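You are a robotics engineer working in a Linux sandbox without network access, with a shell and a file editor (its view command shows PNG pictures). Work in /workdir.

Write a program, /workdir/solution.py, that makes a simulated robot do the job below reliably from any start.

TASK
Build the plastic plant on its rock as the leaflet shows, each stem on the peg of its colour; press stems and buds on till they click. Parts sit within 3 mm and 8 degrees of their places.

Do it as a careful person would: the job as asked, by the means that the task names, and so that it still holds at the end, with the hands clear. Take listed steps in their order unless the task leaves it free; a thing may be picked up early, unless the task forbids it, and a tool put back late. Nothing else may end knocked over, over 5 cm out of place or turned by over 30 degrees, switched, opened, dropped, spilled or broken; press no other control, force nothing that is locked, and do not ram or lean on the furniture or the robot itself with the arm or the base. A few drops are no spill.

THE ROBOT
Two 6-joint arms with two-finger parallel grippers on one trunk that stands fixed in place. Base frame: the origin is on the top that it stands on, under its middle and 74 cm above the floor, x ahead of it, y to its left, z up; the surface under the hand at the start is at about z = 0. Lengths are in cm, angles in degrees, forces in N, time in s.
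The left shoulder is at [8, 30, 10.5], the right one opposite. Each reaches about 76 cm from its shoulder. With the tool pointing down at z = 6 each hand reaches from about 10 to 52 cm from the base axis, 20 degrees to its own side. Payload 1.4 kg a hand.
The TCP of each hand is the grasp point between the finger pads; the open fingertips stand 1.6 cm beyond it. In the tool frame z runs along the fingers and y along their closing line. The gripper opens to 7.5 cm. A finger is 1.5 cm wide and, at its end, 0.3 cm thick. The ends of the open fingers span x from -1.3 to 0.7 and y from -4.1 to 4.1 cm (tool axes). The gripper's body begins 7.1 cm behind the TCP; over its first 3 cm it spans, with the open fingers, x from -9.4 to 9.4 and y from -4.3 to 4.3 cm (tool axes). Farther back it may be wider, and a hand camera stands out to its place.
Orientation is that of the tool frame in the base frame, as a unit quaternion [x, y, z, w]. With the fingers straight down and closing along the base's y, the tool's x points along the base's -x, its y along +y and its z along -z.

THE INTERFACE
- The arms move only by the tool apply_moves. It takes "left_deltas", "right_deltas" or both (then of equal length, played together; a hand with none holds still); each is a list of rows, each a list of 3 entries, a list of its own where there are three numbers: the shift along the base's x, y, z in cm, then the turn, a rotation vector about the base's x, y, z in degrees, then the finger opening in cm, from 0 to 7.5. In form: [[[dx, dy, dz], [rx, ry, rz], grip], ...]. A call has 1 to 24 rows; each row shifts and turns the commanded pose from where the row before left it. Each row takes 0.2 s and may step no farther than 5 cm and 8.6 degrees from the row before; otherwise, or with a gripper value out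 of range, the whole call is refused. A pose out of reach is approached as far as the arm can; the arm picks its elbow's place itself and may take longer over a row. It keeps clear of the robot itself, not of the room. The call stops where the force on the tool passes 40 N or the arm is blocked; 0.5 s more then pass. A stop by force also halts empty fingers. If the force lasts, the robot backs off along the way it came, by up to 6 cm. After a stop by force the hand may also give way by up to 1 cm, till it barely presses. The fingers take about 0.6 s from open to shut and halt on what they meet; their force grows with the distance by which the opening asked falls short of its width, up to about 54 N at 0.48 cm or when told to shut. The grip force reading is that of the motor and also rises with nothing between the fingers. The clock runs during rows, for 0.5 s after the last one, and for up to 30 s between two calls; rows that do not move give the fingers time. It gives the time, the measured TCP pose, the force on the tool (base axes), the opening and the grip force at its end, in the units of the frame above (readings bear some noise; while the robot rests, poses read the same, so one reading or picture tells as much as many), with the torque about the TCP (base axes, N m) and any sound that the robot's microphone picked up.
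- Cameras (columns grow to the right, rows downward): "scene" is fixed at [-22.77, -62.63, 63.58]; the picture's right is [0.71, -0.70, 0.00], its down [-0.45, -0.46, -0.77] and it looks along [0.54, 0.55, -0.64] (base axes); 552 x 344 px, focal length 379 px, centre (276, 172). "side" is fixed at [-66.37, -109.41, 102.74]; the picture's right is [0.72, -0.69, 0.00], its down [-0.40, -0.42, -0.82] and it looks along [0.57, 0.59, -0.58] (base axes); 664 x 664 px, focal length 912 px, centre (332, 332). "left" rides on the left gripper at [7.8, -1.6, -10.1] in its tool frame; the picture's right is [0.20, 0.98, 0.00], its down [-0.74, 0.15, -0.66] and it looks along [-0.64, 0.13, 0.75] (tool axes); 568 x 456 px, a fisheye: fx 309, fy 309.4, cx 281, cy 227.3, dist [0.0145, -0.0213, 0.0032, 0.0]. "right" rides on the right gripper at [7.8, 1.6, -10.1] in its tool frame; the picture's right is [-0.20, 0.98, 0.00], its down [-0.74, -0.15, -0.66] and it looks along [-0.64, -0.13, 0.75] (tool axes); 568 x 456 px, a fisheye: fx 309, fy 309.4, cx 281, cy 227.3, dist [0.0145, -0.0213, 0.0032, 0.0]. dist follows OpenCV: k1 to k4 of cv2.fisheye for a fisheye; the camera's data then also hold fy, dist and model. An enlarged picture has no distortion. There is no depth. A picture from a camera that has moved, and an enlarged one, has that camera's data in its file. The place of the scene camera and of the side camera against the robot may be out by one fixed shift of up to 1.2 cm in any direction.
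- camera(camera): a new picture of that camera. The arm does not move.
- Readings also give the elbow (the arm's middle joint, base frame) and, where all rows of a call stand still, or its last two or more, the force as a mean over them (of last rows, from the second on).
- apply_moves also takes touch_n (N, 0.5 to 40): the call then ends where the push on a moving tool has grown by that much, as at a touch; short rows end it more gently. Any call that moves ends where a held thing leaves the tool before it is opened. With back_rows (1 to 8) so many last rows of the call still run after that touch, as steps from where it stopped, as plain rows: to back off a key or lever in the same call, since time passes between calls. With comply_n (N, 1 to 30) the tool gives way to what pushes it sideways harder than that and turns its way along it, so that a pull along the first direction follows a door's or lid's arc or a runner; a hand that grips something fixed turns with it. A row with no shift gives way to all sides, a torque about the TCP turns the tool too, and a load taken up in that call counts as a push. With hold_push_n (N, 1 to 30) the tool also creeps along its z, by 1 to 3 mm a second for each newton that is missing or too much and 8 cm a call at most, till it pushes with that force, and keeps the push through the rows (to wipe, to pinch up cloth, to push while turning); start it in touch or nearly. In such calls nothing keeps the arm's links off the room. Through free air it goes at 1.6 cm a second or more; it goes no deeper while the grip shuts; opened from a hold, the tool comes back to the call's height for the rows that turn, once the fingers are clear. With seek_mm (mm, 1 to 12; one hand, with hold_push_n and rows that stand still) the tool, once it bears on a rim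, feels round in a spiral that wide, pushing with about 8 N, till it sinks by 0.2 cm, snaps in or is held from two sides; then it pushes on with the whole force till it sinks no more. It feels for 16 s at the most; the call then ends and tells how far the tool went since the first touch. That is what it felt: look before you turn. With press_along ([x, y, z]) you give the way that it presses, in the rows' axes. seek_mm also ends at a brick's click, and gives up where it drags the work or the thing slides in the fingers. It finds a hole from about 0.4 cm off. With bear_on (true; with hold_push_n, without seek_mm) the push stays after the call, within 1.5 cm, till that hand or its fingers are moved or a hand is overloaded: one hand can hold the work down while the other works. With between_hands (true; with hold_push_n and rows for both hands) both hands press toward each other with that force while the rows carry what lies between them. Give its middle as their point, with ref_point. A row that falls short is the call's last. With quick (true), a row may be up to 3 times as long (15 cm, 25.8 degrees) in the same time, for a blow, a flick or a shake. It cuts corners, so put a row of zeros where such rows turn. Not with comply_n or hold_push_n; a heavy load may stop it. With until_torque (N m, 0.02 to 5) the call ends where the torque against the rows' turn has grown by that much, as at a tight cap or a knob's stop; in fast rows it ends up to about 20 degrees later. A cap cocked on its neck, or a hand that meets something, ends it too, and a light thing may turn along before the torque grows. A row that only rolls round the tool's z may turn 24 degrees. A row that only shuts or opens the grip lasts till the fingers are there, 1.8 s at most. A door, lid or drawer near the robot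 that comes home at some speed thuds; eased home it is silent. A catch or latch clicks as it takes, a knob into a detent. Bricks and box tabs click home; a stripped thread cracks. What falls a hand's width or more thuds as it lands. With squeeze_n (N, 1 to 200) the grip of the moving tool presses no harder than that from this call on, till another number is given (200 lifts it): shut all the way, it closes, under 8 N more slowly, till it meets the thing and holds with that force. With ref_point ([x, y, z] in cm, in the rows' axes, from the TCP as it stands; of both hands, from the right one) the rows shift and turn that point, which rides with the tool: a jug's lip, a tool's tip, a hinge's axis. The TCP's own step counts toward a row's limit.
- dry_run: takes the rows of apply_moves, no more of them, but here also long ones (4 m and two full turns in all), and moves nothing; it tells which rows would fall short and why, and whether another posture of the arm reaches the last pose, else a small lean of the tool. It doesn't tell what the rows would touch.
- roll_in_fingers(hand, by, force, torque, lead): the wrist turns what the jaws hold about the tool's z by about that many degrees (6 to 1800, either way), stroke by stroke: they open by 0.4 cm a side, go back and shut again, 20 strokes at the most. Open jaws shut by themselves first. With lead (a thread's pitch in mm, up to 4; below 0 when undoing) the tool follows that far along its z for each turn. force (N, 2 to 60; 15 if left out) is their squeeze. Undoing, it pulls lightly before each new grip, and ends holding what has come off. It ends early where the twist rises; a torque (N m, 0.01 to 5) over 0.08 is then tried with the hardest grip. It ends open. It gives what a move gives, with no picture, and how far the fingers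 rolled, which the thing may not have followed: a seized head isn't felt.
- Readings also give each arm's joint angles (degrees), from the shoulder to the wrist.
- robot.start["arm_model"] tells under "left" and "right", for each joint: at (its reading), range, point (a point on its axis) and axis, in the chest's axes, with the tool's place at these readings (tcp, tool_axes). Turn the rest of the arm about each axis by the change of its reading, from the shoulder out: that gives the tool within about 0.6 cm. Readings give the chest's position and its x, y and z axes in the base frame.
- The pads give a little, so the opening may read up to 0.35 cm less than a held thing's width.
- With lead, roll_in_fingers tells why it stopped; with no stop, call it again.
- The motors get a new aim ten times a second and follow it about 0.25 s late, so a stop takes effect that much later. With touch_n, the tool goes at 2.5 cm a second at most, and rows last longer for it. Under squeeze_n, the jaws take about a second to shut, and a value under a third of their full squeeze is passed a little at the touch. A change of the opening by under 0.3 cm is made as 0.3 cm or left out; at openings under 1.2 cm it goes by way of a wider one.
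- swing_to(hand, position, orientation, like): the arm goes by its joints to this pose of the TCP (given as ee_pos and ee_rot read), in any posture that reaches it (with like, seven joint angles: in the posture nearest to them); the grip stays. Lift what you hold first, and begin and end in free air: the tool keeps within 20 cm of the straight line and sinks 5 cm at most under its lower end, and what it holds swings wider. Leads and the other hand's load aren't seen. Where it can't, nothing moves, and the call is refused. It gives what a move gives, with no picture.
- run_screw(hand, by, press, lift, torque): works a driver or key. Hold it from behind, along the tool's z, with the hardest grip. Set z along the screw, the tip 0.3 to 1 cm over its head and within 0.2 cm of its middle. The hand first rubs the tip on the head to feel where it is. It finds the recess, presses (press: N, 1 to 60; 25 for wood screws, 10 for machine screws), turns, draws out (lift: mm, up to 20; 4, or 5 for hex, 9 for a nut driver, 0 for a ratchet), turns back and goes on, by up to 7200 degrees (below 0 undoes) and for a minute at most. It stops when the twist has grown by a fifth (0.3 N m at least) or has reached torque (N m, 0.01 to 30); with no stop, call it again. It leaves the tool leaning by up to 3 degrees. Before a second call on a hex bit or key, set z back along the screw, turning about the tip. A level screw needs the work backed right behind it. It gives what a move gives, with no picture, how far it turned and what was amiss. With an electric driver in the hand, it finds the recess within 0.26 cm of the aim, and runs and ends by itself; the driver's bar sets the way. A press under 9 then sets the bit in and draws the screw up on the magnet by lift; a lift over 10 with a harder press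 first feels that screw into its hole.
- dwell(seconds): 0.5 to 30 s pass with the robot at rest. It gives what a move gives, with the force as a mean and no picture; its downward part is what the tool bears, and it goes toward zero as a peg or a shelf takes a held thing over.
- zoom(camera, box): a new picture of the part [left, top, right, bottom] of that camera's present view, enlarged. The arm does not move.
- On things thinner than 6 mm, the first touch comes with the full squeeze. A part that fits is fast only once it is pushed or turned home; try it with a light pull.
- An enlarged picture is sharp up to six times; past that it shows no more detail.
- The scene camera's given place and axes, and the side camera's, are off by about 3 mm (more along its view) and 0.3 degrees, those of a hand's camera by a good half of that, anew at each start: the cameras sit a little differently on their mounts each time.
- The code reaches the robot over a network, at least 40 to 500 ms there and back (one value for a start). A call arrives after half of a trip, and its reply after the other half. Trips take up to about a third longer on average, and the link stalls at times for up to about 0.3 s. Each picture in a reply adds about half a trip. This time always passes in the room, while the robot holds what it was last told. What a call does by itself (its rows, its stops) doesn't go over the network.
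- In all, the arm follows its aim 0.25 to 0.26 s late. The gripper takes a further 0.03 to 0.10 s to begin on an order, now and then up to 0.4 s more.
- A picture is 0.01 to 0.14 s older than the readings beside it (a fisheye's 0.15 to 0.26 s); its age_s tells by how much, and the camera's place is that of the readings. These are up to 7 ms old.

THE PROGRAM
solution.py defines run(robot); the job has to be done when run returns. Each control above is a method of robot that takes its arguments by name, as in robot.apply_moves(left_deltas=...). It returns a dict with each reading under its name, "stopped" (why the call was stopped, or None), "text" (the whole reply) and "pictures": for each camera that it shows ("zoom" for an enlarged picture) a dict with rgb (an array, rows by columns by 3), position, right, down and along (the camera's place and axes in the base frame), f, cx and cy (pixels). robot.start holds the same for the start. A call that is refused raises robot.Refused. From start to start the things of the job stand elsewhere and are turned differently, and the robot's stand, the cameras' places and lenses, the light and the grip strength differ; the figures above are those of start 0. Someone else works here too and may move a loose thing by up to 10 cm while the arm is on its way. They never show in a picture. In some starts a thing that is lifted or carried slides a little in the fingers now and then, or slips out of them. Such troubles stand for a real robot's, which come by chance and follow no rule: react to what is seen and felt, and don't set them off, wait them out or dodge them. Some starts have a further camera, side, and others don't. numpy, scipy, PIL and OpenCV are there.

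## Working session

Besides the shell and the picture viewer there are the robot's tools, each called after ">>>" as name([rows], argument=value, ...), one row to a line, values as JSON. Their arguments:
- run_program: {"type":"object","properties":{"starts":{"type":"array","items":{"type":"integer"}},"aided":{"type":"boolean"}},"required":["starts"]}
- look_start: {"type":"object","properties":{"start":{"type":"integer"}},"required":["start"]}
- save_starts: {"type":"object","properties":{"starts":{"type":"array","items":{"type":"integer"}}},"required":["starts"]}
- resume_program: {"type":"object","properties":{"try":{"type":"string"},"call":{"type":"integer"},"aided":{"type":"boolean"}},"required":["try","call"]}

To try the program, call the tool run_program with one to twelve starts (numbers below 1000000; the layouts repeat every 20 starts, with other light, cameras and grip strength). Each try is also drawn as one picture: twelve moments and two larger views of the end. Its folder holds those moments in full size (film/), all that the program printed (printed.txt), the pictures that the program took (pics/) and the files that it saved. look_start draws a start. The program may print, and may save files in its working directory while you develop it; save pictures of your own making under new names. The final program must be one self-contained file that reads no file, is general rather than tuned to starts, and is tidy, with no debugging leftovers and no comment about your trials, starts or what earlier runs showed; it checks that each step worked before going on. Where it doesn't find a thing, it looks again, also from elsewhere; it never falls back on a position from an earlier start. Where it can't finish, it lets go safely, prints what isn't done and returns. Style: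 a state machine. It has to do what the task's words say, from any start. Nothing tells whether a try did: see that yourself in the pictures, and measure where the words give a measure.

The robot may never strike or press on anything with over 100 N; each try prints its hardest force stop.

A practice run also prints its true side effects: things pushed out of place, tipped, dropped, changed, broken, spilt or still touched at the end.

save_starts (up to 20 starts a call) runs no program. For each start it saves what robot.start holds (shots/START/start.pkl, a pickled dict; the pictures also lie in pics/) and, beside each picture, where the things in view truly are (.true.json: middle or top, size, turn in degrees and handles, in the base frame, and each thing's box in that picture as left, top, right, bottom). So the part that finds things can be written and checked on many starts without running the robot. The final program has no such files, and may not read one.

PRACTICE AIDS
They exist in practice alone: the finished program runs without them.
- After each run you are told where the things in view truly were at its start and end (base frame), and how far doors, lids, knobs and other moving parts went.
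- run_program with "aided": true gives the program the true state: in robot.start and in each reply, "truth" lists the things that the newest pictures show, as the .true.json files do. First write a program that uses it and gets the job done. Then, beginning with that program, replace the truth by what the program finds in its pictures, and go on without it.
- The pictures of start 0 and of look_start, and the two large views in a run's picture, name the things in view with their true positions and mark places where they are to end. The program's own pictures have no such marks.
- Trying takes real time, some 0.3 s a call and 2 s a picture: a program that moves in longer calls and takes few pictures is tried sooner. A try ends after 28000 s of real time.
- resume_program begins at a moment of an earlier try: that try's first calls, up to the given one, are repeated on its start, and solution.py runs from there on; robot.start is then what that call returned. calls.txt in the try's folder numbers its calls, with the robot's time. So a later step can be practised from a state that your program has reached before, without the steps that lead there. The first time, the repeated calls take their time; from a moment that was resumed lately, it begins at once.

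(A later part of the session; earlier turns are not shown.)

```bash
cd /workdir; cat src/f_job.py
```

```text
# --------------------------------------------------------------------------------------------
# Watching a part over its stem

@dataclass
class Fix:
    """What the cameras tell of a held part and the tip that it is to go on."""
    shift: np.ndarray  # from the part's mouth to the tip
    lean: np.ndarray   # the rotation vector that would make their axes agree
    spin: float = 0.0  # the turn that would set a ring's leaves right

    @property
    def twist(self):
        return self.lean + UP * self.spin


def triangulate(views, parts, tips):
    """Joins the fits in the carrier's and the watcher's pictures. Only differences within one
    picture count, so that the errors in the cameras' places drop out."""
    across = [unit(np.cross(tip.p - view.pose.p, tip.axis)) for view, tip in zip(views, tips)]
    upward = unit(np.cross(across[1], tips[1].p - views[1].pose.p))
    apart = [tip.p - part.p for part, tip in zip(parts, tips)]
    shift = np.linalg.solve(across + [upward], [across[0] @ apart[0], across[1] @ apart[1], upward @ apart[1]])
    lean = np.linalg.solve([np.cross(part.axis, n) for part, n in zip(parts, across)] + [parts[0].axis],
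                           [-np.degrees(n @ part.axis) for part, n in zip(parts, across)] + [0])
    return Fix(shift, lean)


class Tracker:
    """Follows a held part and its stem's tip in the cameras of the carrying and the watching hand."""

    def __init__(self, rig, scene, arm, load, stem):
        self.rig, self.arm, self.eye, self.load, self.stem = rig, arm, rig.other(arm), load, stem
        self.goal, self.spike = scene.spike(stem)
        self.collar = scene.fitted([stem])[-1] if load.kind.form == "bud" else None
        self.tip = self.own_tip = self.goal  # as the watcher sees it, and as the carrier does
        self.parallax = np.zeros(3)          # from the carrier's sight of a thing to the watcher's
        self.doubt = 1.8                     # of these, in cm

    def fit_tip(self, view, guess, reach):
        """The tip's pose in a picture. A short tip is looked for over the ring that it stands out of."""
        if self.collar and reach > 0.4:
            kind, pose = self.collar.kind, self.collar.pose.shifted(guess.p - self.goal.p)
            ring = match(view, kind.shape, kind.colour, spun(pose, 16), reach)
            if ring.quality > 0.45:
                guess, reach = Pose(ring.pose.along(HUB_HEIGHT + HOLE_DEPTH)), 0.25
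        found = match(view, self.spike, self.stem, rocked(view, guess, 3), reach, (0.2 + reach / 5, 1.5))
        if found.quality < (0.4 if reach < 0.5 else 0.55):
            raise Trouble("the %s stem's tip is not in sight" % self.stem)
        return found.pose

    def find_tip(self):
        self.tip = self.fit_tip(self.rig.look(self.eye, self.goal.p - UP, 5.0), self.goal, 2.5)
        self.parallax = self.tip.p - self.goal.p

    def fit_load(self, arm, reach):
        """A picture from one hand's camera with the held part covered, and the part's pose in it."""
        kind = self.load.kind
        guess = (self.arm.tool @ self.load.pose).shifted(self.parallax * (arm is self.eye))
        view = self.rig.look(arm, guess.p - UP * 0.5, max(kind.radius + 0.4, 2.6) + max(0, self.doubt - 0.8))
        jaws = fingers(self.arm.width).placed(self.load.pose.inverse())
        span = 50 if kind.form == "bud" and reach > 1 else 6
        guesses = spun(guess, 8) if kind.period else rocked(view, guess, span, 1.5 + span // 20)
        found = match(view, kind.shape, kind.colour, guesses, reach, (0.2 + reach / 3, 1.5), jaws)
        if found.quality < 0.45:
            raise Trouble("the %s hand's camera does not see the part" % arm.side)
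        view.cover(kind.shape, found.pose)
        view.cover(jaws, found.pose)
        return view, found.pose

    def fix(self):
        kind = self.load.kind
        own_view, own = self.fit_load(self.arm, 0.5)
        self.load.pose = self.arm.tool.inverse() @ own
        side_view, side = self.fit_load(self.eye, self.doubt)
        self.parallax = side.p - own.p
        if not kind.period:
            self.tip = self.fit_tip(side_view, self.tip, 0.4)
        own_tip = self.fit_tip(own_view, self.own_tip, self.doubt)
        fix = triangulate([own_view, side_view], [own, side], [own_tip, self.tip])
        if kind.period:
            fix.spin = wrap(bearing(self.goal.R[:, 0]) - bearing(own.R[:, 0]), kind.period)
        self.own_tip, self.doubt = Pose(own.p + fix.shift), 0.7
        return fix

    def adopt(self, fix):
        """Takes the part's lean, which its own hand's camera hardly sees, from the watcher."""
        own = self.arm.tool @ self.load.pose
        own = own.turned(swing(own.axis, rotation(-fix.lean) @ UP), self.arm.tool.along(0.8))
        self.load.pose = self.arm.tool.inverse() @ own

    def depth(self):
        """How far the part's mouth is under the tip."""
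        view, side = self.fit_load(self.eye, 1.0)
        seen = view.project(np.array([side.p, self.tip.p, self.tip.p - UP]))
        down = seen[2] - seen[1]
        return (seen[0] - seen[1]) @ down / (down @ down)


# --------------------------------------------------------------------------------------------
# The job

SQUEEZE = {"ring": 20, "stem": 200, "bud": 200}
LEAF_SQUEEZE = 8
LEAN_LIMIT = {"ring": 2.5, "stem": 2.5, "bud": 4.5}
SPIN_LIMIT = 2.5
LONGEST_SLIDE, LAST_SLIDE = 6.5, 4.0  # of a ring down its stem: in the fingers, and by itself
TRIES = 7  # for each step


def grips(arm, part):
    """Whether the fingers stand as far apart as they should on this part."""
    return abs(arm.width - part.grip_width) < (1.5 if part.upturned else 0.4)


class State(Enum):
    SURVEY = auto()
    CHOOSE = auto()
    APPROACH = auto()
    GRASP = auto()
    SET_DOWN = auto()
    HAND_OVER = auto()
    CARRY = auto()
    ALIGN = auto()
    INSERT = auto()
    SLIDE = auto()
    PRESS = auto()
    RELEASE = auto()
    CONFIRM = auto()
    RECOVER = auto()
    DONE = auto()


class Job:
    """The state machine. Each state is the method of its name and returns the next state."""

    def __init__(self, robot):
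        self.rig, self.scene = Rig(robot), Scene()
        self.planner = Planner(self.rig, self.scene)
        self.finder = Finder(self.rig, self.scene, self.planner)
        self.steps, self.given_up = list(STEPS), []
        self.plan = self.load = self.tracker = self.target = None
        self.mishaps = 0

    def run(self, state=State.SURVEY):
        while state is not State.DONE:
            try:
                state = getattr(self, state.name.lower())()
            except (Trouble, self.rig.robot.Refused) as trouble:
                print("%s: %s" % (state.name.lower(), trouble))
                self.mishaps += 1
                state = State.RECOVER if self.mishaps < TRIES + 4 else State.DONE
        for stem in PLANT:
            left = [colour + " " + KINDS[colour].form for at, colour in self.given_up + self.steps if at == stem]
            if left:
                print("not done at the %s peg: %s" % (stem, ", ".join(left)))

    @property
    def stem(self):
        return self.steps[0][0]

    @property
    def kind(self):
        return KINDS[self.steps[0][1]]

    @property
    def arm(self):
        return self.plan.arm

    @property
    def mouth(self):
        return self.arm.tool @ self.load.pose.p

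    def holding(self):
        return self.load is not None and grips(self.arm, self.plan.part)

    def onward(self):
        """The state that the plan has next for a part in the hand."""
        return State.HAND_OVER if self.plan.passed else State.SET_DOWN if self.plan.spot else State.CARRY

    def let_go(self):
        """Opens the fingers and draws them off the part."""
        arm, opening = self.arm, self.plan.part.opening
        self.rig.grip(arm, opening)
        self.load = None
        clear = self.planner.stand_off(arm, arm.tool, opening)
        self.rig.glide(arm, arm.tool.shifted(UP * 4) if clear is None else arm.forward(clear))

    def go_on(self, steps):
        self.steps, self.mishaps = steps, 0
        self.scene.threaded, self.rig.clicked = None, False
        return State.CHOOSE

    def survey(self):
        """Finds the rock and the parts. A part that is not on the table may be on its stem."""
        wanted = [KINDS[colour] for _, colour in self.steps]
        self.finder.survey(wanted)
        if self.scene.rock is None:
            raise Trouble("the rock is not in sight")
        self.scene.enclose()
        if self.plan and self.kind in self.finder.missing(wanted):
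            due = self.scene.due(self.stem, self.kind)
            if self.scene.threaded or self.finder.sees_in_place(due, self.arm):
                self.scene.threaded = due
                return State.CONFIRM
        self.scene.threaded = None
        return State.CHOOSE

    def choose(self):
        if not self.steps:
            for arm in sorted(self.rig.arms, key=lambda arm: self.plan is not None and arm is not self.arm):
                self.planner.park(arm)
            return State.DONE
        parts = [part for part in self.scene.loose if part.kind is self.kind]
        if not parts:
            raise Trouble("no %s %s is in sight" % (self.kind.colour, self.kind.form))
        self.plan = self.planner.plan(parts, self.stem)
        return State.APPROACH

    def approach(self):
        """Goes near the part and looks at it afresh."""
        arm, part, kind = self.arm, self.plan.part, self.kind
        self.planner.park(self.rig.other(arm))
        arm.opening = part.opening
        self.planner.go(arm, self.planner.stand_off(arm, self.plan.tool, part.opening))
        others = [] if self.scene.threaded else resting(kind, part.middle * [1, 1, 0])
        found = self.finder.inspect(arm, kind, [part.pose] + others, 2.5)
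        if found.quality < (0.55 if kind.form == "stem" else 0.62):
            raise Trouble("the part is not where it was")
        before = part.pose
        self.plan.follow(settled(found.pose))
        moved = norm(part.pose.p - before.p) > 2.5 or angle_between(before.axis, part.pose.axis) > 12
        if moved and not self.scene.threaded:
            self.mishaps += 1
            return State.CHOOSE
        return State.GRASP

    def grasp(self):
        arm, part, kind = self.arm, self.plan.part, self.kind
        self.rig.descend(arm, self.plan.tool, np.zeros(3), 2.2, 0.15, 0.0 if part.standing else -0.8)
        self.rig.grip(arm, 0, LEAF_SQUEEZE if part.upturned else SQUEEZE[kind.form])
        self.load = Part(kind, arm.tool.inverse() @ part.pose)
        if not self.holding():
            raise Trouble("the fingers did not close on the part")
        if self.scene.threaded:
            return State.PRESS
        self.scene.loose.remove(part)
        if kind.period and part.pose.tilt < 1:
            self.scene.vacant.append(part.pose.p)
        self.rig.glide(arm, arm.tool.shifted(UP * 3))
        self.finder.inspect_load(arm, self.load)
        return self.onward()

    def hand_over(self):
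        """Holds the part up, the right way round, and takes it with the other hand."""
        giver, taker, kind = self.arm, self.rig.other(self.arm), self.kind
        meeting = self.planner.hand_over(giver, self.load, giver.width, self.stem)
        if meeting is None:
            self.mishaps += 1
            return State.SET_DOWN
        offer, above, plan = meeting
        self.planner.go(giver, offer, self.load)
        self.finder.inspect_load(giver, self.load)
        taker.opening = kind.opening
        self.planner.go(taker, above)
        found = self.finder.inspect(taker, kind, [giver.tool @ self.load.pose], 2.0)
        note("offer %.2f" % found.quality, found.pose.p - plan.part.pose.p, "tilt %.0f" % found.pose.tilt, angle_between(found.pose.axis, plan.part.pose.axis))
        if found.quality < 0.55:
            raise Trouble("the other hand does not see the part")
        plan.follow(found.pose)
        self.rig.descend(taker, plan.tool, np.zeros(3), 2.2, 0.15)
        self.rig.grip(taker, 0, SQUEEZE[kind.form])
        if not grips(taker, plan.part):
            self.rig.grip(taker, kind.opening)
            self.rig.move(taker, [above])
            raise Trouble("the other hand did not close on the part")
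        self.rig.grip(giver, min(7.5, giver.width + 2.0))
        self.plan, self.load = plan, Part(kind, taker.tool.inverse() @ found.pose)
        self.rig.glide(giver, giver.tool.shifted(-5 * giver.tool.axis))
        self.planner.park(giver)
        self.finder.inspect_load(taker, self.load)
        return State.CARRY

    def set_down(self):
        """Puts the part on the table: at the planned spot, or else wherever it can go."""
        arm, part = self.arm, self.plan.part
        self.planner.park(self.rig.other(arm))
        for spot in filter(None, [self.plan.spot, *self.planner.set_downs(arm, part, self.load), part.pose]):
            tool = self.plan.tool if spot is part.pose else spot @ self.load.pose.inverse()
            try:
                self.planner.go(arm, arm.solve(tool.shifted(UP * 3), 0.0), self.load)
                self.rig.descend(arm, tool, self.load.pose.p, 1.5, 0.3, -0.4)
            except NoWay:
                continue
            self.scene.loose.append(Part(self.kind, spot))
            self.let_go()
            return State.CHOOSE if self.mishaps < TRIES else State.RECOVER
        raise NoWay("the part cannot be put down")

    def carry(self):
        """Brings the watching hand to its post and the part over its stem."""
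        arm, eye = self.arm, self.rig.other(self.arm)
        placing = (self.planner.placing(arm, self.load, self.stem, variant=self.mishaps)
                   or self.planner.placing(arm, self.load, self.stem, spare=-0.3))
        if placing is None:
            self.mishaps += 1
            note("!! cannot go on as held")
            return State.SET_DOWN
        hover, watch = placing
        eye.opening = 7.5
        if self.planner.hinders(arm, self.load, watch, self.stem):
            self.planner.park(arm, self.load)
        self.planner.go(eye, watch)
        self.tracker = Tracker(self.rig, self.scene, arm, self.load, self.stem)
        self.tracker.find_tip()
        self.planner.go(arm, arm.raised(hover, 1.5), self.load)
        self.rig.move(arm, [arm.raised(hover, 0.7 * (self.kind.form == "bud"))])
        return State.ALIGN

    def align(self):
        """Steers the part till lowering it by the shoulder brings its mouth on the tip."""
        arm = self.arm
        for attempt in range(12):
            fix = self.tracker.fix()
            point, tip = self.load.pose.p, self.mouth + fix.shift
            shifts = arm.split(self.mouth, fix.shift)[1]
            miss, gap = norm(shifts[0] + shifts[1]), min(-fix.shift[2], -shifts[2, 2])
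            room = 0.35 + 2.5 * abs(arm.jacobian(arm.joints, tip)[2, WRIST_PITCH])
            note("align", attempt, fix.shift, fix.twist.round(1), "miss %.2f gap %.2f" % (miss, gap))
            if norm(fix.twist) > 10:
                self.tracker.adopt(fix)
                raise Trouble("the part sits askew in the fingers")
            straight = max(norm(fix.lean) - LEAN_LIMIT[self.kind.form], abs(fix.spin) - SPIN_LIMIT) < 0.15 * attempt
            if straight and miss < 0.06 + 0.005 * attempt and 0 < gap < room + 0.9:
                self.target = tip
                return State.INSERT
            if straight and miss < 0.6 and room - 0.3 < gap < room + 0.9:
                self.rig.steer(arm, point, tip, 0.04)
            else:
                goal = arm.tool.turned(rotation(fix.twist * (not straight)), self.mouth).shifted(fix.shift)
                if gap < 0.3:
                    self.rig.nod(arm, arm.raised(arm.joints, 1.0 - gap))
                self.rig.descend(arm, goal, point, room + 1.2, 0.1, room + 0.2)
        raise Trouble("the part does not come to rest over the tip")

    def insert(self):
        """Lowers the part onto the tip and sees that it has gone over it."""
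        arm = self.arm
        for depth in (0.6, 1.1):
            self.rig.lower(arm, self.load.pose.p, self.target - UP * depth)
            seen = self.tracker.depth()
            note("insert", depth, "%.2f" % seen, arm.force)
            if seen > 0.22:
                self.target = self.mouth + UP * seen
                self.scene.threaded = self.scene.due(self.stem, self.kind)
                can_press = self.kind.form != "ring" and angle_between(arm.tool.axis, -UP) < 45
                return State.PRESS if can_press else State.SLIDE
        self.rig.nod(arm, arm.raised(arm.joints, 1.0))
        self.mishaps += 1
        note("!! rests on the tip")
        return State.ALIGN if self.mishaps < TRIES else State.RECOVER

    def slide(self):
        """Takes the part down its stem till it has only a short way left to slide by itself."""
        arm, way = self.arm, norm(self.tracker.goal.p - self.scene.threaded.pose.p)
        depth = self.planner.slide(arm, self.load, self.stem, min(way - LAST_SLIDE, LONGEST_SLIDE))
        if depth > 1.5:
            self.rig.glide(arm, arm.tool.shifted(-UP * depth))
            note("slid %.1f" % depth, arm.force)
            self.rig.relax(arm)
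        else:
            self.rig.lower(arm, self.load.pose.p, self.target - UP)
        return State.RELEASE

    def press(self):
        """Pushes ever harder till the part clicks."""
        arm, start = self.arm, self.arm.tool
        for force in range(5, min(27 + 3 * self.mishaps, 33), 3):
            if not self.rig.clicked:
                self.rig.press(arm, start, self.load.pose.p, force, 2.0 * (force > 12))
                note("press", force, arm.tool.p - start.p, arm.force, arm.width)
        self.rig.relax(arm)
        return State.RELEASE

    def release(self):
        self.let_go()
        there = self.finder.sees_in_place(self.scene.threaded, self.arm)
        return State.CONFIRM if there or self.rig.clicked else State.SURVEY

    def confirm(self):
        """Counts the part as fitted; a stem or bud that has not clicked is taken again and pressed."""
        if self.kind.form == "ring" or self.rig.clicked:
            self.scene.built[self.stem].append(self.kind)
            return self.go_on(self.steps[1:])
        self.mishaps += 1
        note("!! no click")
        self.plan = self.planner.regrip(self.scene.threaded)
        return State.APPROACH if self.mishaps < TRIES else State.RECOVER

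    def recover(self):
        """Gets clear and tries again; after too many tries it leaves that stem as it is."""
        if not self.steps:
            return State.DONE
        if self.load and self.scene.threaded:
            return State.RELEASE
        if self.holding():
            self.rig.glide(self.arm, self.arm.tool.shifted(UP * 3))
            self.planner.park(self.rig.other(self.arm))
            if self.mishaps >= TRIES:
                return State.SET_DOWN
            self.planner.park(self.arm, self.load)
            self.finder.inspect_load(self.arm, self.load)
            return self.onward()
        if self.load:
            self.let_go()
        if self.rig.clicked and self.scene.threaded:
            return State.CONFIRM
        if self.mishaps < TRIES:
            return State.SURVEY
        self.given_up += [step for step in self.steps if step[0] == self.stem]
        return self.go_on([step for step in self.steps if step not in self.given_up])


def run(robot):
    Job(robot).run()
```

```bash
cd /workdir; cat src/e_find.py
```

```text
# --------------------------------------------------------------------------------------------
# Finding things

CELL = 0.25
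SIGHT = 40.0  # how far from the camera's foot point parts are looked for
GROUND = np.stack(np.meshgrid(np.arange(5, 58, CELL), np.arange(-64, 64, CELL), [0.0]), -1)[:, :, 0]
LOOKOUTS = [(45, 24, 22, 20), (0, 24, 22, 20), (-20, 16, 13, -6), (-45, 24, 22, 20), (45, 16, 13, -6),
            (85, 24, 22, 20), (20, 30, 28, 35), (60, 28, 20, 45), (-75, 16, 13, -6)]


def overhead(view, colour, height):
    """Map of the table: how much the picture shows this colour at this height over each cell."""
    return sample(view.tint(colour) * (view.covered == 0), view.project(GROUND + UP * height))


def cell_of(place):
    return np.round((place - GROUND[0, 0])[:2] / CELL).astype(int)[::-1]


def peaks(score, least, count, apart):
    """The cells where a map is highest, at least so far apart."""
    score, found = score.astype(np.float32), []
    while len(found) < count and score.max() > least:
        column, row = cv2.minMaxLoc(score)[3]
        found.append(GROUND[row, column])
        cv2.circle(score, (column, row), int(apart / CELL), 0, -1)
    return found


def patches(view, colour, radius, height):
    """Map of lone patches of about this radius."""
    tint = overhead(view, colour, height)
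    _, labels, stats, _ = cv2.connectedComponentsWithStats(np.uint8(tint > 0.2))
    tint *= (stats[:, cv2.CC_STAT_AREA] * CELL ** 2 < 6 * radius ** 2 + 12)[labels]
    return blur(tint, 0.5 * radius / CELL) - blur(tint, 1.5 * radius / CELL)


def bars(view, colour, axis):
    """Map of the sockets of stems that point along this axis: thin bars with a thick end."""
    def bar(points, half):
        across = unit(np.cross(points - view.pose.p, axis)) * half
        middle = sample(view.log, view.project(points))
        left, right = (middle - sample(view.log, view.project(points + s * across)) for s in (1, -1))
        if colour == "white":
            left, right = np.maximum(left, 0), np.maximum(right, 0)
        return ramp(np.sqrt(np.maximum(0, (left * right).sum(-1))), 0.04, 0.22)

    score, sockets = cv2.erode(overhead(view, colour, 1.1), np.ones((3, 3))), GROUND + 1.1 * UP
    for measure in (lambda points: bar(points, 1.2),
                    lambda points: np.mean([bar(points + axis * d, 0.55) for d in np.linspace(1.9, 6.2, 7)], 0)):
        seen = score > 0.25
        if seen.any():
            score[seen] *= measure(sockets[seen])
    return score


def hints(view, kind, fallen):
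    """What a wide picture suggests of parts of this kind, near the camera and in plain view:
    a list of likely poses for each. fallen: whether to look for lying stems too."""
    if kind.form == "stem":
        axes = [UP] + [turn(2, yaw)[:, 0] for yaw in range(0, 360, 6) if fallen]
        maps = np.array([bars(view, kind.colour, axis) for axis in axes])
        found = [(place, axes[maps[(slice(None), *cell_of(place))].argmax()])
                 for place in peaks(maps.max(0), 0.3, 3, 2.5)]
        guesses = [[Pose(place + 1.1 * UP - 0.7 * axis, swing(UP, axis))] for place, axis in found]
    else:
        guesses = [resting(kind, place) for place in
                   peaks(patches(view, kind.colour, kind.radius, 1.3), 0.1, 6, 1.6 * kind.radius + 0.5)]
    bulk = lathe((0.8 * kind.radius, 0.1), (0.8 * kind.radius, min(kind.height, 4.6)), sides=8)
    return [poses for poses in guesses if norm((poses[0].p - view.pose.p)[:2]) < SIGHT
            and view.bares(poses[0] @ bulk) > 0.8]


def rock_hints(view):
    """Poses of the rock that a wide picture suggests: a brown disc between a white and a black."""
    light = sample(view.log.mean(-1), view.project(GROUND + UP * ROCK_TOP))
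    contrast = blur(light, 0.6 / CELL) - blur(light, 2.0 / CELL)
    maps = {stem: cv2.dilate(blur(overhead(view, stem, ROCK_TOP), 0.5 / CELL) * ramp(contrast, 0, full),
                             np.ones((5, 5))) for stem, full in (("white", 0.15), ("black", -0.3))}
    found = []
    for middle in peaks(patches(view, "brown", 1.35, ROCK_TOP), 0.12, 4, 3):
        rocks = [Pose(middle + UP * ROCK_TOP, turn(2, yaw)) for yaw in range(0, 360, 3)]
        scores = 1.0
        for stem, tint in maps.items():
            places = np.array([rock @ [PEG_PLACES[stem], 0, 0] for rock in rocks])
            scores = scores * sample(tint, (places - GROUND[0, 0])[:, :2] / CELL)
        found.append((scores.max(), rocks[scores.argmax()]))
    return [rock for score, rock in sorted(found, key=lambda entry: -entry[0]) if score > 0.12]


def resting(kind, place):
    """The ways in which a part may rest on the table with its middle over a place."""
    upright = Pose(place + UP * TRAY_FLOOR)
    if kind.form == "ring":
        upturned = Pose(upright.along(kind.height), turn(0, 180))
        return spun(upright, kind.period, 6.0) + spun(upturned, kind.period, 6.0)
    if kind.form == "stem":
        return [upright]
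    lying = [Pose(place + [-1.6, 0, TRAY_FLOOR + height], turn(1, tilt)) for height, tilt in ((0.65, 82), (1.4, 104))]
    return [upright] + [pose.turned(turn(2, yaw), place) for pose in lying for yaw in range(0, 360, 15)]


def settled(pose):
    """The pose set upright or upside down, if it nearly is."""
    return pose if 9 < pose.tilt < 171 else pose.turned(swing(pose.axis, UP * np.sign(pose.axis[2])))


@dataclass(eq=False)
class Sighting:
    """A thing as a hand's camera saw it; its place follows the arm's calibration."""
    kind: Kind
    arm: Arm
    motors: np.ndarray
    local: Pose  # in the tool's frame

    @property
    def distance(self):
        return norm(self.local.p - self.arm.mount.p)

    def grounded(self):
        """The pose slid along the line of sight onto its floor, and by how much that raised it."""
        tool = self.arm.forward(self.motors + self.arm.offsets)
        pose = tool @ self.local
        floor = ROCK_TOP if self.kind.form == "disc" else TRAY_FLOOR
        rise = floor - (pose @ self.kind.shape.corners)[:, 2].min()
        sight = pose.p - tool @ self.arm.mount.p
        return pose.shifted(sight * rise / sight[2]), rise

    @property
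    def pose(self):
        return self.grounded()[0]


def calibrate(arms, sightings):
    """Fits the joints' zero offsets so that rings lie flat and all sightings of a thing agree."""
    places = {s: s.pose.p for s in sightings}
    pairs = [(a, b) for a, b in combinations(sightings, 2) if a.kind is b.kind
             and (a.kind.form == "disc" or norm(places[a] - places[b]) < 3)]
    flat = [s for s in sightings if s.kind.period and s.pose.tilt < 12]
    drifts = [arm.jacobian(arm.posture(0, 30, 6, 10))[:3] for arm in arms]

    def misfit(offsets):
        for arm, own in zip(arms, offsets.reshape(2, 6)):
            arm.offsets = own.copy()
        seen = {s: s.grounded() for s in sightings}
        errors = [[0.0], *(np.r_[np.degrees(seen[s][0].axis[:2]) / 1.0, seen[s][1] / 0.7] for s in flat),
                  *((seen[a][0].p - seen[b][0].p)[:2] / 0.5 for a, b in pairs)]
        errors = np.concatenate(errors)
        return np.r_[errors / (1 + errors ** 2 / 4) ** 0.25, offsets / 2.5,
                     np.concatenate([drift @ arm.offsets for drift, arm in zip(drifts, arms)]) / 0.35]

    misfit(least_squares(misfit, np.concatenate([arm.offsets for arm in arms]), ftol=1e-3).x)


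class Finder:
    """Looks for the parts and the rock with the hands' cameras."""

    def __init__(self, rig, scene, planner):
        self.rig, self.scene, self.planner = rig, scene, planner
        self.sightings = []
        self.calibrated = False

    def look(self, arm, point=None, radius=None):
        """A picture with the hand's own fingers and body marked as hiding what is behind them."""
        view = self.rig.look(arm, point, radius)
        view.cover(fingers(arm.width), arm.tool)
        view.cover(Shape(block(*palm(arm.width), 3.0)), arm.tool)
        return view

    def inspect(self, arm, kind, guesses, reach):
        """The best fit of a loose part near the guesses, from an enlarged picture."""
        height = min(kind.height / 2, 2.5)
        view = self.look(arm, guesses[0].along(height), max(kind.radius, height) + reach)
        if kind.form == "stem":
            guesses = rocked(view, guesses[0], 9)
        found = match(view, kind.shape, kind.colour, guesses, reach, (1.0, 5.0 if kind.period else 2.0))
        if kind.period and 0.4 < found.quality < 0.8:
            tipped = [pose.turned(rotation(turn(2, yaw) @ [16, 0, 0]))
                      for yaw in range(0, 360, 60) for pose in spun(found.pose, 16, 8.0)]
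            again = match(view, kind.shape, kind.colour, tipped, 1.0, (1.0, 6.0))
            found = max(found, again, key=lambda m: m.quality)
        return found

    def inspect_load(self, arm, load):
        """Measures how the part sits in the fingers."""
        kind, guess = load.kind, arm.tool @ load.pose
        view = self.look(arm, guess.along(min(kind.height / 2, 1.5)), max(kind.radius, 2.2) + 1.2)
        found = match(view, kind.shape, kind.colour, spun(guess, 8) if kind.period else rocked(view, guess, 8),
                      1.0, (0.4, 2.0))
        if found.quality < 0.72:
            swung = [guess.turned(rotation(arm.tool.R[:, 1] * angle), arm.tool.along(0.8))
                     for angle in range(-30, 31, 10)]
            guesses = [pose for start in swung
                       for pose in (spun(start, kind.period, 8.0) if kind.period else rocked(view, start, 12, 4.0))]
            again = match(view, kind.shape, kind.colour, guesses, 2.0, (0.7, 5.0), tries=5)
            found = again if again.quality > found.quality + 0.05 else found
        note("load %.2f" % found.quality, found.pose.p - guess.p, "turn %.0f" % norm(rotation_vector(found.pose.R @ guess.R.T)), arm.width)
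        if found.quality < 0.55:
            raise Trouble("the part is not seen in the fingers")
        load.pose = arm.tool.inverse() @ found.pose

    def sees_in_place(self, part, first):
        """Whether the first arm, or else the other, sees the part in its place on the plant."""
        kind = part.kind
        for arm in (first, self.rig.other(first)):
            try:
                self.planner.park(self.rig.other(arm))
                self.planner.go(arm, arm.overlooking(part.pose.p))
            except NoWay:
                continue
            view = self.look(arm, part.pose.along(1.0), max(kind.radius, 2.0) + 1.5)
            guesses = spun(part.pose, 16) if kind.period else rocked(view, part.pose, 6)
            found = match(view, kind.shape, kind.colour, guesses, 1.5, tries=5)
            spin = wrap(bearing(found.pose.R[:, 0]) - bearing(part.pose.R[:, 0]), kind.period or 1)
            note("check %.2f" % found.quality, found.pose.p - part.pose.p, "spin %.0f" % spin)
            if found.quality > 0.44 and abs(spin) < STAGGER / 2:
                return True
        return False

    @staticmethod
    def sighting(arm, kind, pose):
        return Sighting(kind, arm, arm.motors.copy(), arm.tool.inverse() @ pose)

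    def inspect_rock(self, arm, guess):
        """Notes the rock's three discs, if they are there."""
        view = self.look(arm, guess.p, 10.0)
        fits = {stem: match(view, DISCS[stem].shape, stem, [guess @ Pose([x, 0, 0])], 2.0, (1.0, 2.0))
                for stem, x in PEG_PLACES.items()}
        discs = [self.sighting(arm, DISCS[stem], fit.pose) for stem, fit in fits.items()]
        rock = self.rock_from(discs)
        sound = all(fits[stem].quality > 0.45 and norm(rock @ [PEG_PLACES[stem], 0, 0] - disc.pose.p) < 1.0
                    for stem, disc in zip(fits, discs))
        self.sightings += discs * sound
        return sound

    @staticmethod
    def rock_from(sightings):
        places = {stem: [s.pose.p for s in sightings if s.kind is disc] for stem, disc in DISCS.items()}
        if not places["white"]:
            return None
        places = {stem: np.mean(seen, 0) for stem, seen in places.items()}
        return Pose(np.mean(list(places.values()), 0), turn(2, bearing(places["white"] - places["black"])))

    def parts(self):
        """The loose parts, each as it was seen from nearest by."""
        parts = []
        for seen in sorted(self.sightings, key=lambda s: s.distance):
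            part = Part(seen.kind, settled(seen.pose))
            if seen.kind.form != "disc" and all(
                    other.kind is not part.kind or norm(other.middle - part.middle) > 3 for other in parts):
                parts.append(part)
        return parts

    def missing(self, wanted):
        return Counter(wanted) - Counter(part.kind for part in self.parts())

    def untried(self, arm, form, least):
        """Whether calibration still lacks sightings of this form by this arm."""
        return not self.calibrated and sum(s.arm is arm and s.kind.form == form for s in self.sightings) < least

    def scan(self, arm, wanted):
        """Notes what the arm sees of the rock and of the wanted kinds from where it is."""
        view = self.look(arm)
        if not self.scene.fitted():
            any(self.inspect_rock(arm, guess) for guess in rock_hints(view)[:2])
        rock = self.rock_from(self.sightings) or self.scene.rock
        for x in PEG_PLACES.values() if rock else ():
            view.cover(Shape(lathe((2.2, 0), (2.2, 1))), rock @ Pose([x, 0, 0]))
        for part in self.scene.fitted():
            view.cover(Shape(part.kind.shape.corners), part.pose)
        for kind in sorted(set(wanted), key=lambda kind: (kind.form == "bud", kind.form, kind.colour)):
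            for guesses in hints(view, kind, self.calibrated and kind in self.missing(wanted)):
                known = any(norm((part.middle - guesses[0].p)[:2]) < (3.0 if part.kind is kind else 1.5)
                            for part in self.parts())
                if (kind in self.missing(wanted) and not known) or (kind.period and self.untried(arm, "ring", 4)):
                    self.keep(arm, kind, self.inspect(arm, kind, guesses, 1.8))

    def keep(self, arm, kind, found):
        """Keeps a good fit of something that rests on the table and is not on the plant."""
        seen = self.sighting(arm, kind, found.pose)
        fitted = any(norm((part.pose.p - found.pose.p)[:2]) < 2 for part in self.scene.fitted())
        if found.quality > (0.68 if kind.period else 0.8) and abs(seen.grounded()[1]) < 5 and not fitted:
            self.sightings.append(seen)

    def lookouts(self):
        """The arms and postures to look from: round the table, and once at the rock."""
        for lookout in LOOKOUTS:
            for arm in self.rig.arms:
                yield arm, arm.posture(*lookout)
            for arm in self.rig.arms:
                rock = self.rock_from(self.sightings)
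                if rock and self.untried(arm, "disc", 6):
                    yield arm, arm.overlooking(rock.p)

    def survey(self, wanted):
        """Looks round till the rock and all wanted parts are found, or all lookouts are used."""
        self.sightings = []
        for arm, posture in self.lookouts():
            try:
                self.planner.park(self.rig.other(arm))
                self.planner.go(arm, posture)
            except NoWay:
                continue
            self.scan(arm, wanted)
            if not self.calibrated:
                calibrate(self.rig.arms, self.sightings)
            self.scene.rock = self.rock_from(self.sightings) or self.scene.rock
            if self.scene.rock and not self.missing(wanted) and not any(
                    self.untried(arm, "disc", 3) or self.untried(arm, "ring", 2) for arm in self.rig.arms):
                break
        self.calibrated = self.scene.rock is not None
        self.scene.loose = self.parts()
```

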